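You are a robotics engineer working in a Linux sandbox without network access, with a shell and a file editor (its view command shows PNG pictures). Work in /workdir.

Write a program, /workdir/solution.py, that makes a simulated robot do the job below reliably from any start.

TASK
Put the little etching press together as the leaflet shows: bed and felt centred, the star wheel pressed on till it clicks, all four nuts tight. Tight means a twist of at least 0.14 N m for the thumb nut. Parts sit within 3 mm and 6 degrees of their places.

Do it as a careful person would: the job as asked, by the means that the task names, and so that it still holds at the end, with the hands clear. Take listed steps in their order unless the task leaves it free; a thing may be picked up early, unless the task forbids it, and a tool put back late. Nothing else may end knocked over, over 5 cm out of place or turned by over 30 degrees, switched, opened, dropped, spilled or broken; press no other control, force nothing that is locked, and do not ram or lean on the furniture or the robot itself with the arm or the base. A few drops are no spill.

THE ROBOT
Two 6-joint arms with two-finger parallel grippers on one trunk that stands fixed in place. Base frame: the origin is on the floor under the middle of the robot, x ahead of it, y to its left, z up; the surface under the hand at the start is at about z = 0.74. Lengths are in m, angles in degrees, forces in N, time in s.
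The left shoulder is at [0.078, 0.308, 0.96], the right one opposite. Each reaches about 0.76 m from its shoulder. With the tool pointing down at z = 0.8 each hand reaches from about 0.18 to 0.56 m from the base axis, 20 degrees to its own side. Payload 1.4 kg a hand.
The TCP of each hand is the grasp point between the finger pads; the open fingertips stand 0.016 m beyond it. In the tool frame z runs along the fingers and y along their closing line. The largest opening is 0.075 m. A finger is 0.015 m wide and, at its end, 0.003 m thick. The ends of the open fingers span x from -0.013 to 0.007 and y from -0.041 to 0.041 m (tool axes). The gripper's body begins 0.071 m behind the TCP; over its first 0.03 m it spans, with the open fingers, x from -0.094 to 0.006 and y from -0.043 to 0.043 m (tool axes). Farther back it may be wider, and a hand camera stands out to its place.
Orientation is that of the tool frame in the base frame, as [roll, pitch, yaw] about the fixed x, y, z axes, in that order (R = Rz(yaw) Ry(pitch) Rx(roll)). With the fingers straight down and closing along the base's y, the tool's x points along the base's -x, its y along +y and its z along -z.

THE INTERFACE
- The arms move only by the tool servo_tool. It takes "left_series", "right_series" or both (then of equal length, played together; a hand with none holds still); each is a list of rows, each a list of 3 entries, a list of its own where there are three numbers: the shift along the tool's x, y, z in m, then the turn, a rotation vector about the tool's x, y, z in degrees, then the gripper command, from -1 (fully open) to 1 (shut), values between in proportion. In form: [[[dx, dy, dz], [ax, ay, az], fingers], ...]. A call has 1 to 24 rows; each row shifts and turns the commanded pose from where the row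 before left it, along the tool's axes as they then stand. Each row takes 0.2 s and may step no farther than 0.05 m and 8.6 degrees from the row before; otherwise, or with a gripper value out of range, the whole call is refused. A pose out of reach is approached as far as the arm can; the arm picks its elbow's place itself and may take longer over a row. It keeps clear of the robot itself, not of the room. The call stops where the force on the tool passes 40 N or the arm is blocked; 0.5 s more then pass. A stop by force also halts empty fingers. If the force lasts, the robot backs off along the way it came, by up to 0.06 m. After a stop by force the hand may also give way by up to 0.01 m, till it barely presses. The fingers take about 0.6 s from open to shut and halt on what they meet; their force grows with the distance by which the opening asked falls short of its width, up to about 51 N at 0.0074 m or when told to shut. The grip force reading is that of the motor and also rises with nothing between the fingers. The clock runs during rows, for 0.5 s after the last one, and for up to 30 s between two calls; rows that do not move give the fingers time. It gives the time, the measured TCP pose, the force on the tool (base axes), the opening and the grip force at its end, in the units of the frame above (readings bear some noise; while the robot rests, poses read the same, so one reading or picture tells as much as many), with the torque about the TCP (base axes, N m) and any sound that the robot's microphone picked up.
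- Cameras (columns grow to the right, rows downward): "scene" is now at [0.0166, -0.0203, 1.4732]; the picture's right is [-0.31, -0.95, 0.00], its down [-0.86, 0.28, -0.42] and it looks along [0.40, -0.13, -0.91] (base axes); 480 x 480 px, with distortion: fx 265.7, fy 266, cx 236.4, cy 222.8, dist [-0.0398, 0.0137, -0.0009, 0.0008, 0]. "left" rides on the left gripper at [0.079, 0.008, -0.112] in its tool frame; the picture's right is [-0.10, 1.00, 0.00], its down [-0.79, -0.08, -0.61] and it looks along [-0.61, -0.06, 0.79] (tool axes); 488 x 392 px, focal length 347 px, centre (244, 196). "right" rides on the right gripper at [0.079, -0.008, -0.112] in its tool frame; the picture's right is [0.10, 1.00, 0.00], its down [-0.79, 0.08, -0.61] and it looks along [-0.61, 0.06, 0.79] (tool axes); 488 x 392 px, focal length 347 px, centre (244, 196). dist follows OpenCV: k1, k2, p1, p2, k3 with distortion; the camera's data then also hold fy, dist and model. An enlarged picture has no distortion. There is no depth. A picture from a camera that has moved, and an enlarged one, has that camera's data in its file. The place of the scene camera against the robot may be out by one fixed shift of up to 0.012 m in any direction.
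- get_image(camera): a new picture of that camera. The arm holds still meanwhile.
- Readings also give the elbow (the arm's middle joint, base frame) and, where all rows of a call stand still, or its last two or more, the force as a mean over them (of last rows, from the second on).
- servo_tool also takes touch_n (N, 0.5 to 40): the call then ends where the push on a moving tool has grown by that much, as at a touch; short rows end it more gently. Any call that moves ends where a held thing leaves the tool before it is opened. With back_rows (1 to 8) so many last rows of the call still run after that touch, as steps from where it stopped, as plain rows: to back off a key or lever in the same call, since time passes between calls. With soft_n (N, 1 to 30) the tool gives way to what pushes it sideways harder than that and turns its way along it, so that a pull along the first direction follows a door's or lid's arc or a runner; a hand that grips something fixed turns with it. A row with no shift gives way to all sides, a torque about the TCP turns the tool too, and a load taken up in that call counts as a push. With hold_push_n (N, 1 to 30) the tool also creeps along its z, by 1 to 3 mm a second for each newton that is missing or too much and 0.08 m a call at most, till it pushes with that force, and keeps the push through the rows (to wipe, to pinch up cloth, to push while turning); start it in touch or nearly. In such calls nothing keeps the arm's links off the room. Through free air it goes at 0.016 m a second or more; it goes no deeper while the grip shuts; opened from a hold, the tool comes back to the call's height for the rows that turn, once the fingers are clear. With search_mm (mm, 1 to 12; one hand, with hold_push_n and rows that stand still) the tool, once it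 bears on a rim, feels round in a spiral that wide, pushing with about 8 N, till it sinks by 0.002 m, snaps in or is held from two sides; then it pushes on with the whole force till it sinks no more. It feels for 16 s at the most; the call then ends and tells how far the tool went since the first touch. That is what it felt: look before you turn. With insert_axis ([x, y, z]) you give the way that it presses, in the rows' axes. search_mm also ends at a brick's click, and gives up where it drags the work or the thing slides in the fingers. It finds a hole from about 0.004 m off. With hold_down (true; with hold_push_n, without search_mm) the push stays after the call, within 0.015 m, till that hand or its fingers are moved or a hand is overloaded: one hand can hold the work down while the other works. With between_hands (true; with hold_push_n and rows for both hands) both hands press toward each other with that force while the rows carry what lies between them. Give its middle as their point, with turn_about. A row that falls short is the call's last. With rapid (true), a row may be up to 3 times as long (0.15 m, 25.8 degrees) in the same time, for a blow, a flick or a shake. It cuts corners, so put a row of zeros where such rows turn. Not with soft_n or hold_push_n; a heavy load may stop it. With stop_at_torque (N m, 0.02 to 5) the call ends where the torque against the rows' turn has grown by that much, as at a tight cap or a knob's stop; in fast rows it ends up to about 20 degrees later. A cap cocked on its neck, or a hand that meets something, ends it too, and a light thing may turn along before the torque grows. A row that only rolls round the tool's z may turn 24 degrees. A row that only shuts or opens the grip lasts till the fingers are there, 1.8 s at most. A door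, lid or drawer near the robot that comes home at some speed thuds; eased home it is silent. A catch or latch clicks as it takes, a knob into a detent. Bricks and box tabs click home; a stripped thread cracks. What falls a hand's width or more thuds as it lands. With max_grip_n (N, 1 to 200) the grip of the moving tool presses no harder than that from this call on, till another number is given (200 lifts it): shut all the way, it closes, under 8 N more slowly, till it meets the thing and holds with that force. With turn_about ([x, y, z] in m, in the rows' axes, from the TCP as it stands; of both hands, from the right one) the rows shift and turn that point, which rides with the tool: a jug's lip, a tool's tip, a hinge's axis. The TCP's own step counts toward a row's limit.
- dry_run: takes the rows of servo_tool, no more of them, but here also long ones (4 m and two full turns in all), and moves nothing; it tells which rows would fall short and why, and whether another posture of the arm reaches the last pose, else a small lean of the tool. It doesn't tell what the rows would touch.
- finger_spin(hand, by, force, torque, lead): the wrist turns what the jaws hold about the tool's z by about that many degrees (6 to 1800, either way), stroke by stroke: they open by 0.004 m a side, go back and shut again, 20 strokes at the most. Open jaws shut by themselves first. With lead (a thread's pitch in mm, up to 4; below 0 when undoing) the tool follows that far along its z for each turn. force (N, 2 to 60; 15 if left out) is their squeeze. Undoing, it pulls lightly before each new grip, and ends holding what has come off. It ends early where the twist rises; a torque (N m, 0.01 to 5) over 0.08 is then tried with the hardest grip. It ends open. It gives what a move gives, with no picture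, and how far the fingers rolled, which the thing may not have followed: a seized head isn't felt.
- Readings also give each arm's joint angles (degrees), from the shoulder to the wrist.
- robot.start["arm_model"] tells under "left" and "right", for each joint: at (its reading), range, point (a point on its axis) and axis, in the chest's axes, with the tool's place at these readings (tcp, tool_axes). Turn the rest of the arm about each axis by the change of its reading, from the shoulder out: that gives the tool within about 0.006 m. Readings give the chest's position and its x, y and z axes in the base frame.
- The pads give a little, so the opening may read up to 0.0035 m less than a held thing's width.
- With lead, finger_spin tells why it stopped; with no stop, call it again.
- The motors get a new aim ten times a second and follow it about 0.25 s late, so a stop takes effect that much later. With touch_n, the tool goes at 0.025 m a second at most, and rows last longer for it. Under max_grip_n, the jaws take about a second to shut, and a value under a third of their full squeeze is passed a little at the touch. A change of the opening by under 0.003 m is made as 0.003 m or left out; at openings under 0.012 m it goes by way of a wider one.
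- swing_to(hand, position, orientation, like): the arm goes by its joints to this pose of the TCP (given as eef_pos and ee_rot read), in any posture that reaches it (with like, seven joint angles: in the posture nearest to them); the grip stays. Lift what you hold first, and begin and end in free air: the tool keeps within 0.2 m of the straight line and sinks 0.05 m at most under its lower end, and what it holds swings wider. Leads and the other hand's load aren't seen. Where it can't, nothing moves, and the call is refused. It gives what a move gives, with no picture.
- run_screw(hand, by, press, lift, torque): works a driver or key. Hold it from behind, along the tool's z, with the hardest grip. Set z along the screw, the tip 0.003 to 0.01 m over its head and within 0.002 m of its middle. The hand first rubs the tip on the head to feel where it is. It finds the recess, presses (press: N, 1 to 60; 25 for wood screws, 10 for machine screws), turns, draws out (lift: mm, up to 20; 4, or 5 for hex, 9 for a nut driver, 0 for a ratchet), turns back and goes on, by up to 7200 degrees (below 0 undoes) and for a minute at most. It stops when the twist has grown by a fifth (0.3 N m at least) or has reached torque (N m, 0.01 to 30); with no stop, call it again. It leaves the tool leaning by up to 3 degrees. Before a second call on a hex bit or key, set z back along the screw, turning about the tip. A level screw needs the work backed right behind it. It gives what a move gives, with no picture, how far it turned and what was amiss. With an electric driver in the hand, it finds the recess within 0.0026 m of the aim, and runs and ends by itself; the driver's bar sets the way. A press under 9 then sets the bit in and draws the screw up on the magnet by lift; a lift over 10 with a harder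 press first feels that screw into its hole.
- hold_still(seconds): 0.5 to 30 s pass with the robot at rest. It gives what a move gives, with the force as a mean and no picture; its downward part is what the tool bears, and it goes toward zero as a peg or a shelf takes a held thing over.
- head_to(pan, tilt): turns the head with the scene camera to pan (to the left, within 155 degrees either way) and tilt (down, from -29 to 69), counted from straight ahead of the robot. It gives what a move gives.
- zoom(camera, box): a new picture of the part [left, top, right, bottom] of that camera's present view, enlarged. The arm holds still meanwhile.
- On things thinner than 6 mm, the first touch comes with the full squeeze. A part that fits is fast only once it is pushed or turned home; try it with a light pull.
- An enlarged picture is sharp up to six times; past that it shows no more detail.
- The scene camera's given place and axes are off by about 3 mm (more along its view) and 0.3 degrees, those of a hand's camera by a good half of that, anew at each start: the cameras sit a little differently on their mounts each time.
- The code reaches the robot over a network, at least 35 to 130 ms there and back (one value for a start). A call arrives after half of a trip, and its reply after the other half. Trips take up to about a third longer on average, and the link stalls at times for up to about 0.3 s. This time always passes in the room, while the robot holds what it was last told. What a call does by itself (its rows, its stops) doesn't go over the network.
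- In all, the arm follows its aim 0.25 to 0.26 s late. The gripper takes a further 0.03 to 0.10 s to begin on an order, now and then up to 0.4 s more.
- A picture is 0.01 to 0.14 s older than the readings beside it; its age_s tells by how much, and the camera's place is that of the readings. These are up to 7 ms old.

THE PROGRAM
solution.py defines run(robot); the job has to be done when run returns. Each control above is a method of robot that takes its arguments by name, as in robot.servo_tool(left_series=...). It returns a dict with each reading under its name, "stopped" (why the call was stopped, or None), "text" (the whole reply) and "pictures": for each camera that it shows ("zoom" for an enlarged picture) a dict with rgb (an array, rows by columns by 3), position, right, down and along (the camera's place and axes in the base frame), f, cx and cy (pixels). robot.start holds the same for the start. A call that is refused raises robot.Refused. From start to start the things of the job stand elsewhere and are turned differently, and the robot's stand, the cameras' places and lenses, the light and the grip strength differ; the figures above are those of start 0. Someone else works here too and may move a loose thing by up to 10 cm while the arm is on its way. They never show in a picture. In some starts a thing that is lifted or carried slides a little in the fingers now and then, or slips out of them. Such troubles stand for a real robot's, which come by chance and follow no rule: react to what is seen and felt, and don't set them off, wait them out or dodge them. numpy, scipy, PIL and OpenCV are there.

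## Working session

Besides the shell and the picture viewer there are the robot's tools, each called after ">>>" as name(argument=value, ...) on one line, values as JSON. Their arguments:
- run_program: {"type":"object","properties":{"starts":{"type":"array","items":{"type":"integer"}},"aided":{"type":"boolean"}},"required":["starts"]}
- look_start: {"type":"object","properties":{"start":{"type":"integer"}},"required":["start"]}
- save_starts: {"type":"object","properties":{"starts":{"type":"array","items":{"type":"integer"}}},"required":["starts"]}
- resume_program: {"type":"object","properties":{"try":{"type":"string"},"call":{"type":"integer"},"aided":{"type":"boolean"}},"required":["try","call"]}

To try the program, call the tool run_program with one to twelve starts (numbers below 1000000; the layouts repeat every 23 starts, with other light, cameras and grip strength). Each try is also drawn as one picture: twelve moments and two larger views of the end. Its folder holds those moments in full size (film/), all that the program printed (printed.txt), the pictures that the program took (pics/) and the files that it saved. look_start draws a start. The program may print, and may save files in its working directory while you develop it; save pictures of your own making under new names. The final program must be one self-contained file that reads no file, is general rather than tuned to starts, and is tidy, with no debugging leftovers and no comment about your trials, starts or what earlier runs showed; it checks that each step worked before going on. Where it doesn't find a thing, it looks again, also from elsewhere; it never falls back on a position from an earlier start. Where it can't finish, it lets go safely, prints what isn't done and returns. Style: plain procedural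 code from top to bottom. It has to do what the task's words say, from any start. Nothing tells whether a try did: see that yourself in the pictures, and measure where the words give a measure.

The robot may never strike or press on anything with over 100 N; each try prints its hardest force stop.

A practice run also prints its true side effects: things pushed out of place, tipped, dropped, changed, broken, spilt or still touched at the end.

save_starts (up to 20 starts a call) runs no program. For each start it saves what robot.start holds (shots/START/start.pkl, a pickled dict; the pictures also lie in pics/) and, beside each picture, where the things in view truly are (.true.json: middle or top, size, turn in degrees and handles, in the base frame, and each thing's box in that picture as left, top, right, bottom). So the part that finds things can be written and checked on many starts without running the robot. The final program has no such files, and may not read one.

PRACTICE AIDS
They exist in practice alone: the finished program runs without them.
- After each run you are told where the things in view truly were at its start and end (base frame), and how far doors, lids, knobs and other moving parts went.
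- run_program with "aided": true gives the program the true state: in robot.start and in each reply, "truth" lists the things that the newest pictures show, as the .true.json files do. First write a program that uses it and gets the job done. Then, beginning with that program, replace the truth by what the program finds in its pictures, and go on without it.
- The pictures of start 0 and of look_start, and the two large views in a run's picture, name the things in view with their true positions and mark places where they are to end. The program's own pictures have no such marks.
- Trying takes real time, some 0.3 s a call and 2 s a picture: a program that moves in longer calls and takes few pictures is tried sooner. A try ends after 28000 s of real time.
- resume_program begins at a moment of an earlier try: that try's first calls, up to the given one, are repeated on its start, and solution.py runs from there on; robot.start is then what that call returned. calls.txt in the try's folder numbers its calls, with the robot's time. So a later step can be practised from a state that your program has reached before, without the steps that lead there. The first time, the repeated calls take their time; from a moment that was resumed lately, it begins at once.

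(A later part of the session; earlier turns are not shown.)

```bash
cd /workdir; cat src/87*.py src/90*.py src/70*.py; cat dev/x_go.py dev/aid.py
```

```text
# ---------------------------------------------------------------- the wheel and the nuts

NUT_WIDTH = 23.2


def hold_down(arm, shunned):
    """Press the base onto the table with an empty hand, clear of the shunned shapes; False if it cannot get there."""
    tools = where(world.base) @ braces()[0]
    costs = reach_cost(arm, tools, [40 * Z]) + braces()[1]
    costs += room_cost(lifted(tools, 8), np.full(len(tools), BRACE_OPENING - 7), obstacles(arm), [20 * Z, 45 * Z])
    costs += (30 - clearance(gripper_shape(BRACE_OPENING), tools, shunned, 30)) / 3
    for i in cheapest(costs, 1):
        set_fingers(arm, BRACE_OPENING)
        travel(arm, lifted(tools[i], 45))
        look(arm.camera, [world.base] + parts_of('cheek'))
        steer(arm, lifted(where(world.base) @ braces()[0][i], 30), 1.5)
        steer(arm, lifted(where(world.base) @ braces()[0][i], 7), 1.5)
        slide(arm, lifted(arm.tool, -14), 3, touch_n=4)
        servo([(arm, [arm.aim] * 8)], hold_push_n=25, hold_down=True)
        return True
    return False


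def press(arm, most):
    """Push the wheel along its shaft, harder and harder until it clicks, and ease off again.

    Each joint is given its share of the push, so that the soft wrist keeps its angles and the wheel stays straight.
    """
    wrist, start, trim = STIFFNESS < 1, arm.read, np.zeros(6)
    for push in np.arange(6, most + 1, 4):
        trim += 0.8 * (start - arm.read)
        aim = np.where(wrist, start + trim, arm.read) + push * push_lead(arm, arm.read, where(world.base))
        poses = in_rows(arm, [forward(arm, aim)])
        stopped = servo([(arm, poses + poses[-1:] * 2)])
        log('press', push, stopped, 'F', arm.force, 'T', arm.torque, 'moved', (arm.read - start).round(1), 'lead', (aim - arm.read).round(1), between(forward(arm, start), forward(arm, arm.read)).round(1))
        if stopped or world.clicked or norm(spot(forward(arm, arm.read)) - spot(forward(arm, start))) > 25:
            break
    slack = np.where(wrist, start, arm.read - 0.3 * push * push_lead(arm, arm.read, where(world.base)))
    servo([(arm, in_rows(arm, forward(arm, np.linspace(solve(arm, arm.aim), slack, 10)[1:])))])


def press_home(arm, seat):
    """Press the wheel on until it clicks, with the other hand holding the base down if a light push does not do."""
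    for most in (18, 42, 42):
        if world.clicked:
            return
        lead = push_lead(arm, arm.read, where(world.base))
        aims = [(gripper_shape(22), forward(arm, true_joints(arm) + push * lead)) for push in (0, 12, 24, 36)]
        braced = most > 20 and hold_down(other(arm), aims)
        press(arm, most)
        if braced:
            withdraw(other(arm))
            park(other(arm))
        loosen(world.base, six((2, 0.01), (0.01, 1)))
        after_contact(arm, seat)


def press_again(wheel):
    """Take hold of the wheel on its shaft and press it home."""
    B, T = where(world.base), where(wheel)
    options = [pick for arm in world.arms for pick in picks(arm, wheel, T, grasps('wheel').costs, 100)]
    costs = np.array([pick.own + work_cost(pick.arm, 'wheel', B, inverse(B) @ T @ pick.hold[None])[0] for pick in options])
    for i in cheapest(costs, 1):
        if grip(wheel, options[i]):
            wheel.seated, seat = False, SEATS['wheel'][0] @ symmetries('wheel', True)
            seat = seat[(seat[:, :3, :3] * (inverse(B) @ T)[:3, :3]).sum((1, 2)).argmax()]
            press_home(options[i].arm, seat)
            release(options[i].arm, Record(seat=seat), 0)


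def start_thread(arm):
    """Turn the nut in the hand onto its rod, as far as the wrist goes."""
    B = where(world.base)
    tools = lifted(B, -1.5) @ about_rod(inverse(B) @ arm.tool, np.arange(1, 25) * 7.5)
    free = (leeway(arm, tools) > 2) & (room_along(arm, solve(arm, tools), 3, False) > 1)
    follow(arm, tools[:max(np.r_[free, False].argmin(), 4)])


def stroke_for(nut):
    """The arm and the poses of its tool, in the base's frame, for the best stroke on a nut that is right down."""
    way, B, found = ways('nut', nut.number), where(world.base), []
    for arm, angle in itertools.product(world.arms, (60, 90, 120)):
        costs = work_cost(arm, 'nut', B, way.tools, angle) + grasps('nut').costs[way.index] + 400 / angle
        for i in cheapest(costs, 25):
            tools = about_rod(way.tools[i], np.arange(0, angle + 1, 7.5))
            room = room_cost(B @ tools[::2], np.full(len(tools[::2]), NUT_WIDTH + 2), obstacles(arm, [nut]), [12 * Z]).max()
            found.append((costs[i] + room, arm, tools))
    cost, arm, tools = min(found, key=lambda stroke: stroke[0], default=(np.inf, None, None))
    if cost == np.inf:
        raise Trouble('no way to turn a nut')
    return arm, tools


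def screw(nut, down_to):
    """Turn a nut stroke by stroke until it is down to a height over its seat, or tight."""
    arm, stroke = stroke_for(nut)
    seat, opening, lead = SEATS['nut'][nut.number], NUT_WIDTH + 9, np.zeros(6)

    def tools():
        return lifted(where(world.base), height_over(nut, seat)) @ stroke

    use(arm)
    set_fingers(arm, opening)
    travel(arm, hover_above(arm, tools()[0], opening))
    measure(nut, seat, [arm.camera])
    steer(arm, lifted(tools()[0], 15), 1.2)
    slide(arm, tools()[0], 4, touch_n=6)
    for count in range(60):
        steer(arm, tools()[0], 1.5, 1)
        lead = between(forward(arm, arm.read), arm.aim)
        arm.fingers = 1.0
        stopped = follow(arm, tools(), lead, max_grip_n=15, stop_at_torque=0.3)
        log('stroke', count, stopped and 'STOP', arm.torque, arm.force, f'open {arm.opening:.1f}', between(arm.tool, tools()[-1]).round(1), f'h {height_over(nut, seat):.2f}')
        arm.fingers = 1 - 2 * opening / WIDEST
        done = norm(between(tools()[0], arm.tool)[3:])
        follow(arm, tools()[:int(done / 7.5) + 1][::-1], lead)
        loosen(nut, six((0.1, 0.6), (0.3, 10)))
        measure(nut, seat, [arm.camera])
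        if stopped or height_over(nut, seat) < down_to:
            break
    withdraw(arm)


# ---------------------------------------------------------------- the job

def free_hands():
    """Put down what the hands hold, and take them out of the way."""
    for arm in world.arms:
        if room_along(arm, true_joints(arm)[None])[0] < 12:
            withdraw(arm)
        if arm.load:
            stow(arm)
        park(arm)


def attempt(step, *arguments, tries=8):
    """Run a step, and after each trouble free the hands and run it again; False if it never gets through."""
    for count in range(tries):
        try:
            if count:
                free_hands()
            step(*arguments)
            return True
        except (Trouble, world.robot.Refused) as trouble:
            print('Trouble:', trouble)
    return False


def mount(kind):
    """Bring all parts of a kind to their seats."""
    for _ in range(5 * len(SEATS[kind]) + 5):
        if open_seats(kind):
            advance(kind)
    if open_seats(kind):
        raise Trouble(f'no headway with the {kind}')
    if kind == 'wheel' and not world.clicked:
        press_again(parts_of('wheel')[0])
        if not world.clicked:
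            raise Trouble('the wheel does not click')


def tighten():
    """Run all nuts down, then tighten them in turn."""
    for down_to in (0.5, -9, -9):
        for nut in sorted(parts_of('nut'), key=lambda nut: nut.number):
            screw(nut, down_to)


# ---------------------------------------------------------------- choosing grasps

# How far out from its seat a part first meets the press, and how far out it may be let go.
ENTRY = dict(cheek=139, guide=13, drive=85, bed=55, felt=45, top=40, block=19, bridge=18, nut=8, wheel=13)
DROPS = dict(drive=(0, 18, 22, 26, 30, 34, 38), top=(0, 3, 6), felt=(0, 2, 4), bed=(0, 2), block=(0, 3, 6), guide=(0, 3, 6), nut=(9,))
ROLLERS = ('guide', 'top', 'drive')
CAMERA_AND_WRIST = np.array([[90, 0, -128.], [-44, 0, -195]])
SKEWS = np.array([(0, 0), (8, 0), (-8, 0), (0, 8), (0, -8), (7, 7), (7, -7), (-7, 7), (-7, -7), (16, 0), (-16, 0)])


def sites(kind):
    """Where a part may be pinched, but for its symmetries: the middle, the closing line, the width and a cost."""
    if kind == 'base':
        return [([78, y * s, z], axis, width, 0) for s in SIGNS for z in (48, 56)
                for y, axis, width in ((35, Y, 9.8), (35, X, 17), (39, X, 17))]
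    if kind == 'cheek':
        return [([22.75, 0, z], X, 32.5, 0) for z in (104, 98)] + [([18, 0, z], Y, 16, 2) for z in (100, 60)]
    if kind in ROLLERS:
        return [([0, y, 0], X, 14 if kind == 'guide' else 30, abs(y) / 10)
                for y in dict(guide=(0, 8, 19), top=(0, 8), drive=(0, 8, -8))[kind]]
    if kind == 'wheel':
        return [([0, 0, z], unit([1, 1, 0]), 22, abs(z - 26) / 3) for z in (28, 26)]
    if kind in ('bed', 'felt'):
        half = SHAPES[kind].high
        return [([x, 0, 0], Y, 2 * half[1], x / 30) for x in (0, 50, 56, 62, 75, 88) if x < half[0] - 7]
    if kind == 'bridge':
        return [([x, 0, z], Y, 16, x / 8 + z / 2) for x in (0, 12) for z in (0, 2)] + [([0, y, 0], Z, 10, 1) for y in (0, 4)]
    if kind == 'block':
        return [([x, 0, z], Y, 23, x / 4 + abs(z - 6) / 6) for x in (0, 4) for z in (9, 5, 0)] + \
            [([0, y, z], X, 20, 2) for y in (0, 9) for z in (10, 5, 0)] + [([0, 0, 0], Z, 28, 1)]
    return [([0, 0, z], turn(Z, 15)[:3, 0], 23.2, abs(z - 2) / 3) for z in (2, 4)]


@functools.cache
def grasps(kind):
    """The poses of the tool in a part's frame with which it can be held, with their depths, widths and costs."""
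    found = []
    for centre, axis, width, cost in sites(kind):
        a = across(axis)[0]
        around = frame(np.array(centre, float), a, axis, np.cross(a, axis)) @ turn(Y, np.arange(0, 360, 10))
        around = np.concatenate([around, around @ turn(Z, 180)])
        around = around[around[:, 2, 2] < 0] if kind in ROLLERS else around
        for depth, shallowness in ((15, 6), (12, 1.2), (8, 0), (2, 0.2)):
            tools = around @ shift([0.4 * (16 - depth) - 1, 0, -depth])
            free = apart(gripper_shape(round(width + 6)), tools, SHAPES[kind], np.eye(4), 3) > 1.8
            found += [(tool, depth, width, cost + shallowness) for tool in tools[free]]
    return Record(**dict(zip(('poses', 'depths', 'widths', 'costs'), map(np.array, zip(*found)))))


def symmetries(kind, fine=False):
    """All turns of a part that leave it as it is; with fine, all after which it sits in its seat just as well."""
    if kind in ROLLERS:
        spins = turn(Y, np.arange(0, 360, 10))
        return spins if kind == 'drive' else np.concatenate([spins, turn(Z, 180) @ spins])
    if kind == 'nut' or kind == 'wheel' and fine:
        return turn(Z, np.arange(0, 360, 15 if fine else 30))
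    return twins(kind, np.eye(4), None)


def way_out(kind):
    """The direction in which a part comes off the press, in the base's frame."""
    return -Y if kind == 'wheel' else Z


def reach_cost(arm, tools, moves=()):
    """A cost for tool poses (infinite if they are out of reach) that also have to be reached after the moves."""
    lean = angle_between(tools[..., :3, 2], -Z)
    margin = np.zeros(lean.shape)
    near = lean < 80
    for move in [0 * Z, *moves]:
        if near.any():
            moved = shift(np.broadcast_to(move, lean.shape + (3,))[near]) @ tools[near]
            now = np.minimum(leeway(arm, moved), gap(TRUNK, apply(moved, CAMERA_AND_WRIST), 55.).min(-1) - 36)
            margin[near] = np.where(margin[near] > 0, np.minimum(margin[near], now), now)
            near = margin > 2
    return np.where(near, 0.03 * (16 - margin).clip(0) ** 2 + (lean / 35) ** 2, np.inf)


def room_cost(tools, widths, things, moves):
    """A cost for how near the open gripper comes to things at these poses and after the moves."""
    cost = np.zeros(len(tools))
    for width in np.unique(widths.round()):
        some = np.flatnonzero(widths.round() == width)
        shape = gripper_shape(int(min(width + 7, WIDEST)))
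        room = clearance(shape, tools[some], things, 7)
        for move in moves:
            free = room > 1
            room[free] = np.minimum(room[free], clearance(shape, shift(move) @ tools[some[free]], things, 7))
        cost[some] = np.where(room > 1, 0.25 * (7 - room) ** 2, np.inf)
    return cost


def fingertips(tools, widths):
    """The corners of the open fingers' ends."""
    return np.stack([spot(tools, [x, 0, 16]) + s * (np.asarray(widths)[..., None] / 2 + 5) * tools[..., :3, 1]
                     for x in (-5, 7) for s in SIGNS])


def ground_cost(tools, widths):
    """A cost for how near the fingertips come to the ground, and to where they have met something unseen."""
    tips = fingertips(tools, widths)
    room = (tips[..., 2] - ground(tips)).min(0)
    bumps = sum(3 * np.exp(-(norm(tips - bump) / 9) ** 2).sum(0) for bump in world.bumps)
    return np.where(room > 0.8, 0.25 * (7 - room).clip(0) ** 2 + bumps, np.inf)


def cheapest(costs, count):
    """The indices of so many of the least finite costs."""
    order = np.argsort(costs, axis=None, kind='stable')[:count]
    return order[np.isfinite(costs.flat[order])]


def picks(arm, part, T, costs, enough=12):
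    """The best ways to take a part that lies at T, with these costs for its grasps; skewed ones if need be."""
    options, things, found = grasps(part.kind), obstacles(arm, [part]), []
    usable = np.flatnonzero(np.isfinite(costs))
    pivots = shift(options.depths[usable, None] * Z)
    for skews in (SKEWS[:1], SKEWS[1:] if part.kind not in ROLLERS + ('base', 'cheek') else SKEWS[:0]):
        if not len(usable) or not len(skews) or found and min(pick.own for pick in found) < 9:
            break
        square = symmetries(part.kind)[:, None] @ options.poses[usable]
        holds = square @ pivots @ turn(np.c_[skews[:, 0], 0 * skews[:, 0], skews[:, 1]])[:, None, None] @ inverse(pivots)
        skew, _, which = np.indices(holds.shape[:3]).reshape(3, -1)
        holds, square = holds.reshape(-1, 4, 4), np.broadcast_to(square, holds.shape).reshape(-1, 4, 4)
        widths = options.widths[usable[which]] + norm(skews[skew]) / 2
        own = reach_cost(arm, T @ holds, [30 * Z]) + norm(skews[skew]) / 3
        rough = own + costs[usable[which]] + ground_cost(T @ holds, widths)
        count = len(found)
        for batch in np.array_split(cheapest(rough, 1200), 12):
            room = room_cost(T @ holds[batch], widths[batch], things, [15 * Z, 35 * Z])
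            for i, extra in zip(batch, room):
                if extra < np.inf and apart(gripper_shape(round(widths[i] + 6)), shift(np.arange(0, 91, 6)[:, None] * Z)
                                            @ T @ holds[i], part.shape, T, 3).min() > 0.8:
                    found.append(Record(cost=own[i] + costs[usable[which[i]]] + extra, own=own[i] + extra, arm=arm,
                                        index=usable[which[i]], hold=holds[i], square=square[i], span=widths[i],
                                        width=options.widths[usable[which[i]]]))
            if len(found) >= count + enough:
                break
    return sorted(found, key=lambda pick: pick.cost)


def entry_cost(kind, tools, widths, things, out):
    """The costs of the room that the gripper has on its way to these poses at a seat, and the heights to let go at."""
    costs, drops = np.full(len(tools), np.inf), np.zeros(len(tools))
    todo = np.arange(len(tools))
    for drop in DROPS.get(kind, [0]):
        moves = [(ENTRY[kind] + 15 - drop) * share * out for share in (0.3, 0.65, 1)]
        cost = room_cost(shift(drop * out) @ tools[todo], widths[todo], things, moves) + drop / 3
        better = cost < costs[todo]
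        costs[todo[better]], drops[todo[better]] = cost[better], drop
        todo = todo[costs[todo] > drop / 3 + 2]
    return costs, drops


@functools.cache
def ways(kind, number):
    """The poses of the tool in the base's frame that bring a part to a seat, with their grasps and costs."""
    B, options = shift((TABLE + FEET) * Z), grasps(kind)
    order = list(SEATS)
    things = [(SHAPES['base'], B), (make_shape([box(-400, 400, -400, 400, 0, BOARD + 6)], 400), shift(TABLE * Z))]
    things += [(SWEPT_WHEEL if other_kind == 'wheel' else SHAPES[other_kind], B @ seat)
               for other_kind in order[:order.index(kind) + 1] for i, seat in enumerate(SEATS[other_kind])
               if (other_kind, i) != (kind, number)]
    tools = (SEATS[kind][number] @ symmetries(kind, True))[:, None] @ options.poses
    steep = tools[..., 2, 2] < -dict(nut=0.76, wheel=0.4).get(kind, 0.55)
    tools, index = tools[steep], np.nonzero(steep)[1]
    costs = entry_cost(kind, B @ tools, options.widths[index], things, way_out(kind))[0]
    good = np.isfinite(costs)
    return Record(tools=tools[good], index=index[good], costs=costs[good])


def about_rod(tools, angle):
    """Poses of the tool at a nut, in the base's frame, turned clockwise about the nut's rod."""
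    rods = shift(np.sign(spot(tools)) * [*RODS[0], 0])
    return rods @ turn(Z, -np.asarray(angle)) @ inverse(rods) @ tools


def push_lead(arm, u, B):
    """By how many degrees for each newton the joints' aims have to lead, to push the wheel along its shaft."""
    hub, way = spot(B, spot(SEATS['wheel'][0])), B[..., :3, 1]
    torques = [(np.cross(hub - spot(T), way) * (T[..., :3, :3] @ axis)).sum(-1) for T, axis in zip(links(arm, u), JOINT_AXES)]
    return np.stack(torques, -1) / 1000 / STIFFNESS


def work_cost(arm, kind, B, tools, stroke=60):
    """A cost for reaching these poses of the tool at a seat, with the base at B, and for pushing or turning there."""
    out = (B[..., :3, :3] @ way_out(kind)) * (ENTRY[kind] + 12)
    if kind == 'nut':
        return sum(reach_cost(arm, B @ about_rod(tools, stroke * share), [out]) for share in (0, 0.5, 1))
    costs = reach_cost(arm, B @ tools, [out])
    near = np.isfinite(costs)
    if kind == 'wheel' and near.any():
        u = solve(arm, (B @ tools)[near])
        lead = 32 * push_lead(arm, u, np.broadcast_to(B, near.shape + (4, 4))[near])
        costs[near] += (norm(lead) / 12) ** 2 + (3 - leeway(arm, forward(arm, u + lead))).clip(0)
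    return costs


def seat_costs(arm, kind, number, B):
    """For each grasp, the cost of taking a part to a seat with it."""
    way, costs = ways(kind, number), np.full(len(grasps(kind).costs), np.inf)
    np.minimum.at(costs, way.index, way.costs + work_cost(arm, kind, B, way.tools))
    return costs + grasps(kind).costs + (brace_costs(other(arm), B).min() if kind == 'wheel' else 0)


def seat_plan(arm, part, number, hold, width):
    """The best turn in its seat for a part that is held so, and the height to let go at; or None."""
    B, seats = where(world.base), SEATS[part.kind][number] @ symmetries(part.kind, True)
    costs = work_cost(arm, part.kind, B, seats @ hold)
    near = cheapest(costs, 40)
    room, drops = entry_cost(part.kind, B @ seats[near] @ hold, np.full(len(near), width), obstacles(arm, [part]),
                             B[:3, :3] @ way_out(part.kind))
    for i in cheapest(costs[near] + room, 1):
        return Record(seat=seats[near[i]], drop=drops[i], cost=costs[near[i]] + room[i])


def direct_picks(part, number, T):
    """The ways to take a part from the pose T straight to a seat, the best first."""
    found = [pick for arm in world.arms for pick in picks(arm, part, T, seat_costs(arm, part.kind, number, where(world.base)))]
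    return sorted(found, key=lambda pick: pick.cost)


# With the fingers a little open, the second hand holds the press down by a cheek.
BRACE_OPENING = 22


@functools.cache
def braces():
    """The poses of the tool, in the base's frame, that hold the press down, and their costs."""
    y, lean, heading = np.array(list(itertools.product((-38, 38), (0, 10, 20, 30), (90, 270)))).T
    tools = shift(y[:, None] * Y + 124 * Z) @ turn(X, -lean) @ pointing(heading) @ shift([-1, 0, -16])
    return tools, lean / 15 + (y > 0)


def brace_costs(arm, B):
    tools, costs = braces()
    return (reach_cost(arm, B[..., None, :, :] @ tools, [40 * Z]) + costs).clip(max=25)
import traceback
_adv=advance
def advance(kind):
    if kind==open('/workdir/dev/stop.txt').read().strip(): raise KeyboardInterrupt
    _adv(kind);save(kind)
_fh=free_hands
def free_hands():
    save('trouble?');_fh()
_T=Trouble.__init__
def _init(s,*a):
    _T(s,*a)
    if 'look from' not in a[0]: log('TROUBLE',*a,[f.name for f in traceback.extract_stack()[-5:-1]])
Trouble.__init__=_init
def run(robot):
    if not restore(robot):
        wake(Spy(robot));list_parts()
        if not attempt(get_ready,tries=2): return
        log(world.red,[spot(b.T) for b in world.boards],[p.kind for p in missing()]);save()
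    try:
        if not mounted(): attempt(place_base,tries=4)
        for kind in SEATS:
            if not attempt(mount,kind,tries=5): break
        else: attempt(tighten,tries=2)
    except KeyboardInterrupt: pass
    except Exception: traceback.print_exc(limit=-4,file=sys.stdout)
    attempt(free_hands,tries=2);save('end')
    log('END',[(q.kind,seat_miss(q,SEATS[q.kind][q.number]).round(1)[:3]) for q in mounted()],f'cpu {time.process_time():.0f}')
import pickle,time,os,sys
np.set_printoptions(precision=2,suppress=True,linewidth=200)
NAMES={'press base':'base','side cheek':'cheek','guide roller':'guide','long drive roller':'drive','star wheel':'wheel','press bed':'bed','press felt':'felt','black top roller':'top','pressure block':'block','bridge bar':'bridge','thumb nut':'nut'}
def draw(view,shape,T,things=(),k=1.0,img=None,col=(255,0,255)):
    if img is None: img=cv2.resize(view.rgb,None,fx=k,fy=k,interpolation=cv2.INTER_CUBIC)
    for u,v in edge_samples(shape,T,view,where(view.camera),things).uv*k-0.5: cv2.circle(img,(int(u*16),int(v*16)),8,col,-1,cv2.LINE_AA,4)
    return img
def sheet(ims,f,cols=2):
    h=max(i.shape[0] for i in ims);w=max(i.shape[1] for i in ims);M=np.zeros((h*((len(ims)+cols-1)//cols),w*cols,3),np.uint8)
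    for k,i in enumerate(ims): M[k//cols*h:k//cols*h+i.shape[0],k%cols*w:k%cols*w+i.shape[1]]=i
    cv2.imwrite(f,M[...,::-1])

# ---- development logging
world.shots=[];world.calls=0
def log(*a):
    print(f"[{world.calls} t{world.now:.0f}]",*a,flush=True)
world.now=0;world.truth={}
class Spy:
    def __init__(s,r): s.r=r;s.start=r.start;s.Refused=r.Refused
    def __getattr__(s,n):
        def f(**k):
            r=getattr(s.r,n)(**k);world.calls+=1;world.now=r.get('time',world.now)
            for t in r.get('truth') or []: world.truth[t['name'],t.get('id',tuple(np.round(t['centre'],2)))]=t
            if r.get('truth'): world.newest=r['truth']
            if r.get('stopped'): log('  STOP',n,r['stopped'].split('; the commanded')[0].replace('the force on the tool changed by as much as was asked','touch'))
            keys=('right joints allow','left joints allow','time:','left_','right_','chest','head pan','stopped')
            extra=[l for l in r['text'].split('\n') if l.strip() and not l.startswith(keys)]
            if n!='zoom' and extra: log('  TEXT',n,' | '.join(extra)[:400])
            return r
        return f
def snap(view,name,parts=None,k=None):
    img=None;k=k or 1.0
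    img=cv2.resize(view.rgb,None,fx=k,fy=k,interpolation=cv2.INTER_CUBIC)
    for p in parts or [p for p in world.parts if p.found]:
        if (apply(inverse(where(view.camera))@where(p),p.shape.corners)[:,2]>20).all(): draw(view,p.shape,where(p),screens(p,view),k,img)
    cv2.putText(img,name,(4,16),0,.55,(255,255,0),2)
    cv2.imwrite(f'v_{world.calls:04d}_{name.replace(" ","_")}.jpg',img[...,::-1],[1,88])
def off_truth(p):
    c=spot(where(p),(p.shape.low+p.shape.high)/2);ts=[t for t in getattr(world,'newest',[]) if NAMES.get(t['name'])==p.kind]
    if not ts: return ''
    return min((c-np.array(t['centre'])*1000 for t in ts),key=norm).round(1)
if 'sight' in globals() and __name__!='off' and 'lib' not in sys.modules:
    _sight=sight
    def sight(part,view,*a,**k):
        before=where(part);ok=_sight(part,view,*a,**k);f=part.last
        log('   see',view.camera.name,part.kind,ok,f'{f.score:.2f} n{f.amount:.0f}',f's{f.surprise:.1f} {f.step.round(1)}' if f.score else '',off_truth(part))
        return ok
    _look=look
    def look(camera,parts,*a,**k):
        r=_look(camera,parts,*a,**k);snap(world.view,camera.name+' '+parts[-1].kind,parts);return r
    _slide=slide
    def slide(arm,goal,*a,**k):
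        r=_slide(arm,goal,*a,**k);log('   slide',arm.name,'miss',between(arm.tool,goal).round(1),'F',arm.force);return r

class Pk(pickle.Pickler):
    def persistent_id(s,o):
        if o is Record: return 'R'
        if isinstance(o,Spy): return 'robot'
        if o is getattr(world,'view',0) or o is getattr(world,'overview',0): return 'none'
        for k,v in SHAPES.items():
            if o is v: return k
    def reducer_override(s,o):
        if isinstance(o,Record): return (Record,(),o.__dict__)
        return NotImplemented
class Up(pickle.Unpickler):
    def persistent_load(s,k): return Record if k=='R' else None if k in('robot','none') else SHAPES[k]
def save(name=''):
    with open(f'ck_{world.calls:04d}.pkl','wb') as f: Pk(f).dump(world.__dict__)
    log('checkpoint',name)
def restore(robot):
    if not os.path.exists('/workdir/dev/resume.txt') or robot.start['time']==0: return False
    t,n=open('/workdir/dev/resume.txt').read().split()
    world.__dict__.update(Up(open(f'/workdir/runs/{t}/ck_{int(n):04d}.pkl','rb')).load());world.robot=Spy(robot);world.calls0=world.calls
    log('restored',robot.start['time']);return True
def traced(name,show=None):
    f=globals()[name]
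    def g(*a,**k):
        t0=time.process_time();r=f(*a,**k)
        log(name,show(r,*a,**k) if show else r,f'cpu{time.process_time()-t0:.0f}' if time.process_time()-t0>3 else '');return r
    globals()[name]=g
def P6(T): return between(np.eye(4),T).round(0)
if 'sight' in globals() and __name__!='off' and 'lib' not in sys.modules:
    traced('better_stances',lambda r,*k:f'{[P6(T)[[0,1,5]] for T in r[:2]]}')
    traced('grip',lambda r,p,c:f'{p.kind} {c.arm.name} {r} cost {c.cost:.1f} open {c.arm.opening:.1f} hold {P6(c.hold)} lean {angle_between(c.arm.tool[:3,2],-Z):.0f}')
    traced('lower',lambda r,a,p,*k:f'{r} drop {p.drop} miss {seat_miss(a.load,p.seat).round(1)}')
    traced('line_up',lambda r,a,s,*h:f'miss {seat_miss(a.load,s).round(1)}')
    traced('together',lambda r,A,H,p,*k:f'n {len(p)} {r} '+str([(between(a.tool,p[-1]@h).round(1),a.force) for a,h in zip(A,H)]))
    traced('haul',lambda r,c,p:f'miss {between(where(world.base),p[-1]).round(1)}')
    traced('put_down',lambda r,a,T:f'{P6(T)}')
    traced('release',lambda r,a,p,n:f'{n} '+str([(q.kind,seat_miss(q,SEATS[q.kind][q.number]).round(1)) for q in mounted()][-1:]))
    traced('draw_nearer',lambda r,p:f'{r} {P6(where(p))}');traced('set_aside',lambda r,p,*k:f'{r} {p.kind}');traced('register',lambda r,p,v,f:f'{p.kind} q{f.quality:.2f} {P6(where(p))}');traced('push_in',lambda r,a,*k,**kk:f'{r and r[:60]} {k} F {a.force} T {a.torque} miss {seat_miss(a.load,world.seat_now).round(1)}')
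    traced('measure',lambda r,p,s,c:(setattr(world,'seat_now',s),f'{r} {p.kind} miss {seat_miss(p,s).round(1)} in hand {P6(p.T) if is_arm(p.on) else ""}')[1])
    traced('arrive',lambda r,a,g,u:f'{between(a.tool,g).round(1)}');traced('hold_down',lambda r,a,s:f'{r} F {a.force}')
    _nr=note_reply;world.wrench=[]
    def note_reply(reply):
        r=_nr(reply)
        world.wrench.append((world.calls,bool(reply['stopped']),[(solve(a,a.aim),a.read.copy(),a.force,a.torque) for a in world.arms]))
        return r
```

```bash
cd /workdir; cat src/65*.py src/72*.py src/80*.py
```

```text
# ---------------------------------------------------------------- getting to know the place

# A hand's camera sees best this far above its axis, clear of the fingers.
ABOVE_FINGERS = 13


def parts_of(kind):
    return [part for part in world.parts if part.kind == kind]


def list_parts():
    for kind in LOOKS:
        for _ in SEATS.get(kind, [None]):
            world.parts.append(add_body(np.eye(4), six(1, 1), kind=kind, shape=SHAPES[kind], found=False,
                                        sought=False, seated=False, number=None, tight=False))
    world.base = world.parts[0]


def overview():
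    """A sharp view from the head of all that the arms can reach."""
    return panorama(np.array(list(itertools.product(range(230, 811, 29), range(-640, 621, 30), (740, 860))), float))


def survey():
    """Find the table, the parts and whatever else stands about."""
    world.fixtures, world.red = [], np.zeros((2, 2))
    for part in world.parts:
        part.found = False
    for arm in world.arms:
        park(arm)
    view = world.overview = overview()
    map_table(view)
    search(view, world.parts[:3])
    if not world.base.found:
        raise Trouble('the base is not to be found')
    map_clutter(view, 'white grey black', 25000)
    search(view, world.parts)
    map_clutter(view, 'blue red brown brass grey white black', 5000)
    note_red_mark(view)
    world.racks = [(part.shape, where(part)) for part in world.parts if part.found and part.kind in RACKED]


def note_red_mark(view):
    """Count the red and all visible pixels at the two places where the base's mark may be."""
    T, C = where(world.base), where(view.camera)
    for count, side in zip(world.red, (-1, 1)):
        points = apply(T, np.array([[x, side * 51, z] for x in range(-24, 25, 3) for z in (5, 6.5, 8)]))
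        facing = side * T[:3, 1] @ unit(spot(C) - points[0])
        uv = pixels(view, apply(inverse(C), points)).astype(int)
        seen = in_sight(points, spot(C), screens(world.base, view)) & ((uv >= 0) & (uv < view.size)).all(1)
        count += max(facing - 0.1, 0) * np.array([tinted(view, 'red brown')[uv[seen, 1], uv[seen, 0]].sum(), seen.sum()])


def settle_red_side():
    """Turn the base's frame so that its red mark is on the side of -y; say whether that is certain."""
    votes = 3 * world.red[:, 0] - world.red[:, 1]
    if votes[1] > votes[0]:
        world.base.T, world.red = world.base.T @ turn(Z, 180), world.red[::-1].copy()
    return abs(votes[0] - votes[1]) > 8


def heading_to(arm, point):
    way = point - SHOULDER * [1, arm.side, 1]
    return np.arctan2(way[..., 1], way[..., 0]) / RAD


def vantage(arm, point, distance, aside=0.0, pitch=0.0, room=25):
    """A free pose of the tool whose camera looks at a point, as near as can be to the distance and turn asked."""
    changes = np.array(list(itertools.product((0, 30, 60, 100, 150), range(-60, 61, 15), range(-50, 51, 10))), float)
    changes = changes[np.argsort(norm(changes * [0.4, 0.6, 1]))]
    tools = pointing(heading_to(arm, point) + aside + changes[:, 1], pitch + changes[:, 2])
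    cameras = tools @ arm.camera.T @ turn(X, ABOVE_FINGERS)
    tools = shift(point - (distance + changes[:, :1]) * cameras[:, :3, 2] - spot(cameras)) @ tools
    tools = tools[leeway(arm, tools) > 6][:150]
    free = np.flatnonzero(room_along(arm, solve(arm, tools), room + 1) > room) if len(tools) else []
    if not len(free):
        raise Trouble(f'no place for the {arm.name} hand to look from')
    return tools[free[0]]


def calibrate(arm):
    """Learn an arm's errors by looking at the base and at the parts around it from several sides."""
    good = 0
    for distance, aside, pitch in ((330, 0, 0), (260, 45, 15), (260, -45, -10), (300, 20, 25), (300, -20, 10)):
        travel(arm, vantage(arm, spot(where(world.base), 60 * Z), distance, aside, pitch, 30 if good else 60))
        view = world.view = zoom(arm.camera, np.zeros(2), arm.camera.size)
        if sight(world.base, view):
            good += 1
            note_red_mark(view)
            for part in world.parts[1:]:
                if part.found and try_fit(part, view).amount > 60:
                    sight(part, view, 0.62)
        if good == 3:
            return
    raise Trouble(f'the {arm.name} hand does not see the base')


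def missing():
    return [part for part in world.parts if not part.found]


def review(view):
    """Check that the loose parts in a view are where they are thought to be, and search it for the lost ones."""
    for part in world.parts:
        if part.found and part.on is None:
            whole = edge_samples(part.shape, where(part), view, where(view.camera), []).weights.sum()
            if whole > 30 and not sight(part, view) and part.last.amount > 0.6 * whole and in_view(part, view):
                part.found = False
    search_seats(view)
    search(view, world.parts)
    search(view, world.parts, 0.64, True)


def search_seats(view):
    """Look whether a lost part that is due next has fallen onto its place on the press, or part of the way there."""
    due = [kind for kind in SEATS if open_seats(kind)][:1]
    for part in [part for part in missing() if part.kind in due and world.base.found]:
        spins = turn(Z, np.arange(0, 90, 15) if part.kind == 'wheel' else [0])
        heights = shift(np.arange(0, ENTRY[part.kind] + 3, 6)[:, None] * way_out(part.kind))
        poses = np.concatenate([where(world.base) @ heights @ SEATS[part.kind][number] @ spin
                                for number in open_seats(part.kind) for spin in spins])
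        things, best = screens(part, view), (0.6, None)
        for T in poses:
            taken = any(twin.found and alike(part.kind, where(twin), T, 9, 180) for twin in parts_of(part.kind))
            found = NOTHING if taken else fit(part.shape, T, np.diag(six(2, 3) ** 2), view, things, 1)
            if found.amount > 25 and found.score > best[0]:
                best = max(best, (found.score * np.sqrt(min(1, colour_share(part, found.T, view) / 0.7)), found.T),
                           key=lambda pair: pair[0])
        if best[1] is not None:
            restart(part, best[1], six(2, 3))
            part.found, part.sought = sight(part, view), False


def in_view(part, view):
    uv = pixels(view, apply(inverse(where(view.camera)) @ where(part), part.shape.corners))
    return ((uv > 0) & (uv < view.size)).all() and view.rgb[uv[:, 1].astype(int), uv[:, 0].astype(int)].max(1).all()


def find_missing():
    """Look for newly lost parts: from the head where they last were, then everywhere, then with the hands."""
    def lost():
        return [part for part in missing() if not part.sought]

    if not lost():
        return
    for arm in world.arms:
        park(arm)
    places = [spot(where(part)) for part in lost() if where(part)[2, 3] > 0]
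    if places:
        around = np.array(list(itertools.product(range(-130, 131, 26), range(-130, 131, 26), (TABLE, TABLE + 100))), float)
        review(panorama(np.concatenate([around + place * [1, 1, 0] for place in places])))
    if lost():
        review(overview())
    places += [spot(where(thing)) for thing in [world.base] + world.boards]
    for place, aside in itertools.product(places, (30, -30)):
        for arm in sorted(world.arms, key=lambda arm: -arm.side * place[1]):
            if lost() and not arm.load:
                try:
                    travel(arm, vantage(arm, np.r_[place[:2], TABLE], 300, aside, -10, 40))
                except Trouble:
                    continue
                review(zoom(arm.camera, np.zeros(2), arm.camera.size))
                park(arm)
    for part in missing():
        part.sought = True


def get_ready():
    """Find everything, and learn the errors of both arms."""
    survey()
    for arm in world.arms:
        use(arm)
        calibrate(arm)
    settle_red_side()
    map_table(world.overview)


# ---------------------------------------------------------------- choosing where the base stands and where to put things down

def stands_safely(poses, margin):
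    return inside_table(apply(poses, np.array([[x, y, 0] for x in (98, -98) for y in (46, -46)]))).min(-1) > margin


def base_room(poses, things, wheel):
    """The clearance of the base at these poses, with its wheel if asked, from the things."""
    room = np.full(len(poses), 20.0)
    for shape, T in things:
        room = np.minimum(room, apart(FOOTPRINTS[wheel], poses, shape, T, 20))
    return room


def stances():
    """Poses for the base on the bare table: for each heading and side, the nearest that is safe and two behind it."""
    centre, fixed = spot(where(world.base)), [(body.shape, body.T) for body in world.boards + world.fixtures]
    found = []
    for yaw in range(0, 360, 15):
        for y in np.arange(-180, 181, 20) + centre[1].round(-1):
            row = shift([[x, y, TABLE + FEET] for x in range(260, 620, 6)]) @ turn(Z, yaw)
            found += list(row[stands_safely(row, 7)][:11:5])
    found = np.array(found)
    return found[base_room(found, fixed, False) > 8]


def stance_costs(kind, number, poses):
    """The cost of bringing a loose part of a kind to a seat, for each of these poses of the base."""
    options, way = grasps(kind), ways(kind, number)
    best = np.full(len(poses), np.inf)
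    for arm in world.arms:
        lying_at = [where(part) for part in parts_of(kind) if part.found and not part.seated]
        takes = [reach_cost(arm, (T @ symmetries(kind))[:, None] @ options.poses, [30 * Z]).min(0) for T in lying_at]
        regrasp = dict(cheek=25, wheel=32, drive=16, top=14).get(kind, 8)
        costs = way.costs + (options.costs + np.mean(np.minimum(takes or [np.zeros(len(options.costs))], regrasp), axis=0))[way.index]
        order = cheapest(costs, len(costs))
        some = order[np.unique((way.tools[order, :3, :3] * 3).round().reshape(-1, 9), axis=0, return_index=True)[1]]
        total = (costs[some] + work_cost(arm, kind, poses[:, None], way.tools[some])).min(1)
        best = np.minimum(best, total + (brace_costs(other(arm), poses).min(1) if kind == 'wheel' else 0))
    if list(SEATS).index(kind) >= list(SEATS).index('wheel'):
        best[base_room(poses, [(body.shape, body.T) for body in world.boards + world.fixtures], True) < 6] = np.inf
    return best.clip(max=200) + (45 - inside_table(spot(poses, spot(SEATS[kind][number]))).clip(max=45)) / 20


def mounted():
    return [part for part in world.parts if part.seated]


def open_seats(kind):
    return [number for number in range(len(SEATS[kind])) if number not in [part.number for part in parts_of(kind) if part.seated]]


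@functools.cache
def handles():
    """The grasps on the posts of the bare base: their poses, widths, costs and corners (0 to 3)."""
    options, B = grasps('base'), shift((TABLE + FEET) * Z)
    steep = np.flatnonzero((options.poses[:, 2, 2] < -0.45) & (options.costs < 1))
    poses = (symmetries('base')[:, None] @ options.poses[steep]).reshape(-1, 4, 4)
    widths, costs = np.tile(options.widths[steep], 2), np.tile(options.costs[steep], 2)
    costs = costs + room_cost(B @ poses, widths, [(SHAPES['base'], B)], [15 * Z, 35 * Z, 70 * Z])
    good = costs < 8
    return Record(poses=poses[good], widths=widths[good], costs=costs[good], corners=(poses[good, :2, 3] > 0) @ [2, 1])


def yaw_of(T):
    return np.arctan2(T[..., 1, 0], T[..., 0, 0]) / RAD


def carry_costs(poses):
    """For each two of these poses of the base, the cost of carrying it between them by two opposite posts."""
    options = handles()
    left, right = (reach_cost(arm, poses[:, None] @ options.poses, [25 * Z]) + options.costs for arm in world.arms)

    def at_both(costs):
        return np.array([np.maximum(costs, row).min(1, initial=np.inf) for row in costs])

    reach = np.min([at_both(left[:, options.corners == k]) + at_both(right[:, options.corners == 3 - k]) for k in range(4)], axis=0)
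    turned = np.abs((yaw_of(poses)[:, None] - yaw_of(poses) + 180) % 360 - 180)
    return np.where(turned < 106, 14 + reach / 2 + turned / 40 + norm(spot(poses)[:, None] - spot(poses)) / 100, np.inf)


def job_costs(poses):
    """The cost of the whole job for each of these poses of the base."""
    return sum(stance_costs(kind, number, poses) for kind in SEATS for number in range(len(SEATS[kind])))


def better_stances(places, costs):
    """Poses to carry the base to next, on its way to the best of the places; none if it may as well stay."""
    here = flat(where(world.base))[None]
    poses, costs = np.concatenate([here, places]), np.r_[job_costs(here), costs]
    hops = carry_costs(poses)
    hops[0], hops[:, 0] = hops[0].clip(max=45), np.inf
    to_go = (shortest_path(hops) + costs).min(1)
    better = cheapest(hops[0] + to_go, 12)
    return poses[better[to_go[better] < to_go[0]]] if to_go[0] < costs[0] else []


def free_places(part, shunned):
    """Poses in which a part can be put down on open, level ground, clear of the shunned shapes too."""
    things = [(body.shape, where(body)) for body in world.parts + world.fixtures if body is not part and body.found]
    things += shunned + world.racks
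    spots = np.array(list(itertools.product(range(240, 600, 12), range(-620, 621, 12), [TABLE + BOARD + 3])), float)
    reach = np.min([norm((spots - SHOULDER * [1, side, 1])[:, :2]) for side in SIGNS], axis=0)
    spots = spots[(reach > 230) & (reach < 500) & (inside_table(spots) > 40)]
    room = np.min([gap(shape, apply(inverse(T), spots), 90) for shape, T in things], axis=0)
    yaws = turn(Z, np.arange(0, 360, 30) if part.kind != 'nut' else [0])
    ways_to_lie = [(rest, yaws if rest[2, 2] ** 2 > 0.9 else turn(Z, np.arange(0, 360, 30))) for rest in rests(part.kind)]
    turns = np.concatenate([spins @ rest for rest, spins in ways_to_lie[:dict(nut=3, block=4, bridge=2).get(part.kind, 1)]])
    turns = turns @ shift(-(part.shape.low + part.shape.high) / 2)
    found, spacing = [], np.full(len(spots), np.inf)
    for i in np.argsort(-room.clip(max=70) - inside_table(spots).clip(max=70) / 3):
        if room[i] > 30 and spacing[i] > 40 and len(found) < 40:
            poses = grounded(part.shape, shift(spots[i]) @ turns)
            rim = apply(poses, part.shape.corners * 1.1 + 4 * np.sign(part.shape.corners))
            level = (np.ptp(ground(rim), axis=1) == 0) & (inside_table(rim).min(1) > 15)
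            if level.any():
                poses = poses[level]
                found.append(poses[np.min([apart(part.shape, poses, shape, T, 20) for shape, T in things], axis=0) > 16])
                spacing = np.minimum(spacing, norm(spots - spots[i]))
    return np.concatenate(found + [np.zeros((0, 4, 4))])


def lying_costs(arm, kind, places, index):
    """The costs of reaching the grasps with these indices on a part at each of the places."""
    options = grasps(kind)
    tools = places[:, None, None] @ symmetries(kind)[:, None] @ options.poses[index]
    return (reach_cost(arm, tools, [30 * Z]) + ground_cost(tools, options.widths[index])).min(1)


def onward_costs(part, places, B):
    """The cost of getting a part from each of the places to a seat, with the base at B."""
    best = 40 + angle_between(places[:, :3, 2], Z) / 5 * (part.kind not in ROLLERS)
    for arm in world.arms:
        costs = np.min([seat_costs(arm, part.kind, number, B) for number in open_seats(part.kind)], axis=0)
        index = cheapest(costs, 25)
        if len(index):
            best = np.minimum(best, (costs[index] + lying_costs(arm, part.kind, places, index)).min(1))
    return best


def place_plan(arm, part, hold, width, places, onward):
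    """The best of the places to put down a part that is held so (with a cost); or None."""
    poses = (places[:, None] @ symmetries(part.kind)).reshape(-1, 4, 4)
    costs = np.repeat(onward, len(poses) // len(places)) + reach_cost(arm, poses @ hold, [30 * Z])
    near = cheapest(costs + ground_cost(poses @ hold, width), 60)
    total = costs[near] + room_cost(poses[near] @ hold, np.full(len(near), width), obstacles(arm, [part]), [30 * Z])
    for i in cheapest(total, 1):
        return Record(T=poses[near[i]], cost=total[i])


def detour_picks(part, places, onward):
    """The ways to take a part to one of the places, the best first."""
    options, found = grasps(part.kind), []
    for arm in world.arms:
        near = reach_cost(arm, (where(part) @ symmetries(part.kind))[:, None] @ options.poses).min(0)
        index = cheapest(np.minimum(near, 30) + options.costs, 4000 // len(symmetries(part.kind)))
        costs = np.full(len(options.costs), np.inf)
        for some in np.array_split(cheapest(onward + np.arange(len(onward)) % 7 / 7, 150), 10):
            totals = onward[some, None] + lying_costs(arm, part.kind, places[some], index)
            costs[index] = np.minimum(costs[index], totals.min(0, initial=np.inf))
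        found += picks(arm, part, where(part), costs + options.costs)
    return sorted(found, key=lambda pick: pick.cost)


# ---------------------------------------------------------------- moving the base

CARRY_HEIGHT = 24


def flat(T):
    """The pose of the base on the table that is nearest to T."""
    return shift([*spot(T)[:2], TABLE + FEET]) @ turn(Z, yaw_of(T))


def straight_path(goal):
    here = flat(where(world.base))
    step = between(here, goal)
    return nudge(here, step * np.linspace(0, 1, int(max(norm(step[:3]) / 8, abs(step[5]) / 3)) + 3)[:, None])


def blockers(poses, wheel=False):
    """The loose parts that lie in the way of the base, with its wheel if asked, at any of these poses."""
    return [part for part in loose_parts() if base_room(poses, [(part.shape, where(part))], wheel).min() < 8]


def post_picks(arm, corner, path):
    """The best ways for an arm to hold a post all along a path of the base."""
    options, found = handles(), []
    some = np.flatnonzero(options.corners == corner)
    tools = path[:, None] @ options.poses[some]
    costs = options.costs[some] + reach_cost(arm, tools, [(CARRY_HEIGHT + 8) * Z]).max(0)
    things = obstacles(arm, [world.base])
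    things = things[:-5] + things[-1:]
    for i in cheapest(costs, 12):
        hold, width = options.poses[some[i]], options.widths[some[i]]
        passes = np.concatenate([tools[[0, -1], i], lifted(tools[:, i], CARRY_HEIGHT)])
        if clearance(gripper_shape(round(width + 10)), passes, things).min() > 8:
            found.append(Record(arm=arm, hold=hold, square=hold, width=width, span=width, cost=costs[i]))
    return found


def hands_apart(left, right, path):
    """The least distance between the two arms while they carry the base along a path."""
    room = 30.0
    for B in path[[0, len(path) // 2, -1]]:
        first, second = ([(gripper_shape(round(pick.width + 10)), B @ pick.hold)] + limbs(pick.arm, solve(pick.arm, B @ pick.hold))
                         for pick in (left, right))
        room = min([room] + [clearance(shape, T[None], second, 30)[0] for shape, T in first])
    return room


def carry_picks(path):
    """The grasps with which both hands carry the base along a path; or None."""
    pairs = [(left, right) for corner in range(4) for left, right in
             itertools.product(post_picks(world.arms[0], corner, path), post_picks(world.arms[1], 3 - corner, path))]
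    for left, right in sorted(pairs, key=lambda pair: pair[0].cost + pair[1].cost)[:40]:
        if hands_apart(left, right, path) > 25:
            return [left, right]


def together(arms, holds, path, loaded=True):
    """Move the hands that hold the base along a path of it; unless they are to stay loaded, they end up slack."""
    aims, fade = [], np.linspace(1, 0, len(path))[1:, None]
    for arm, hold in zip(arms, holds):
        tools = nudge(path[1:] @ hold, fade * between(path[0] @ hold, arm.tool))
        lead = between(forward(arm, arm.read), arm.aim) * (1 + 0 * fade if loaded else fade)
        poses = nudge(aims_for(arm, solve(arm, tools)), lead)
        aims.append((arm, np.concatenate([poses, poses[-1:]])))
    return servo(aims)


def find_base(arm):
    """Look where the base has got to on the table."""
    base, expected = world.base, flat(where(world.base))
    restart(base, expected, six((6, 0.3), (0.05, 4)))
    base.found = True
    if not look(arm.camera, [base]) or base.last.score < 0.66:
        for arm in world.arms:
            park(arm)
        base.found = False
        around = np.array(list(itertools.product(range(-200, 201, 25), range(-200, 201, 25), (0, 150))))
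        search(panorama(spot(expected) + around), [base])
        if not base.found:
            raise Trouble('the base is not where it was left')
        base.T = nearest_twin('base', base.T, expected)
    look(world.scene, [base])


def haul(picks, path):
    """Carry the base along a path with two hands, or pull it with one."""
    arms = [pick.arm for pick in picks]
    try:
        if all(grip(world.base, pick) for pick in picks):
            holds = [inverse(path[0]) @ arm.tool for arm in arms]
            high = lifted(path, CARRY_HEIGHT if len(arms) == 2 else 8)
            together(arms, holds, nudge(path[0], between(path[0], high[0]) * np.linspace(0, 1, 8)[:, None]))
            together(arms, holds, high[[0] * 5])
            if not together(arms, holds, high):
                together(arms, holds, high[[-1] * 4])
            there = flat(arms[0].tool @ inverse(holds[0]))
            if norm(between(there, path[-1])[:2]) < 15:
                there = path[-1]
            together(arms, holds, nudge(there, between(path[0], high[0]) * np.linspace(1, 0.15, 12)[:, None]), False)
    finally:
        holding = [arm for arm in arms if arm.load]
        for arm in holding:
            let_go(arm, None)
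        for arm in holding:
            withdraw(arm)
    find_base(arms[-1])


def pull_nearer():
    """Pull the base some way by one post, to where both hands can take it; False if there is no such way."""
    here, options = flat(where(world.base)), []
    fixed = [(body.shape, body.T) for body in world.boards + world.fixtures]
    for corner, length in itertools.product(range(4), (50, 90)):
        path = straight_path(here @ shift(length * unit([(corner // 2 - 0.5) * 168, (corner % 2 - 0.5) * 73, 0])))
        gain = spot(here)[0] - spot(path[-1])[0]
        if gain > 10 and stands_safely(path[-1], 10) and base_room(path[2:], fixed, False).min() > 6:
            cost = min(carry_costs(path[-1:])[0, 0], 60) - gain / 20
            options += [(cost + pick.cost, pick, path) for arm in world.arms for pick in post_picks(arm, corner, path)]
    if options:
        _, pick, path = min(options, key=lambda option: option[0])
        clear_and_haul([pick], path, path[2:])
    return bool(options)


def clear_and_haul(picks, path, swept):
    """Move the base along a path, unless a part that lies where it sweeps has to be set aside first."""
    for part in blockers(swept):
        return get_at(part, [(FOOTPRINTS[1], T) for T in path], path[-1])
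    haul(picks, path)


def move_base(goals):
    """Move the base to the first of these poses that it can be carried to, or else nearer; False if it stays."""
    for goal in goals:
        path = straight_path(goal)
        picks = carry_picks(path)
        if picks:
            clear_and_haul(picks, path, np.concatenate([lifted(path, CARRY_HEIGHT - 4), path[-1:]]))
            return True
    return pull_nearer()


def place_base():
    """Bring the base to where the arms can best work on it."""
    places = stances()
    costs = job_costs(places)
    for _ in range(10):
        find_missing()
        goals = better_stances(places, costs)
        if not len(goals) or not move_base(goals):
            return
```

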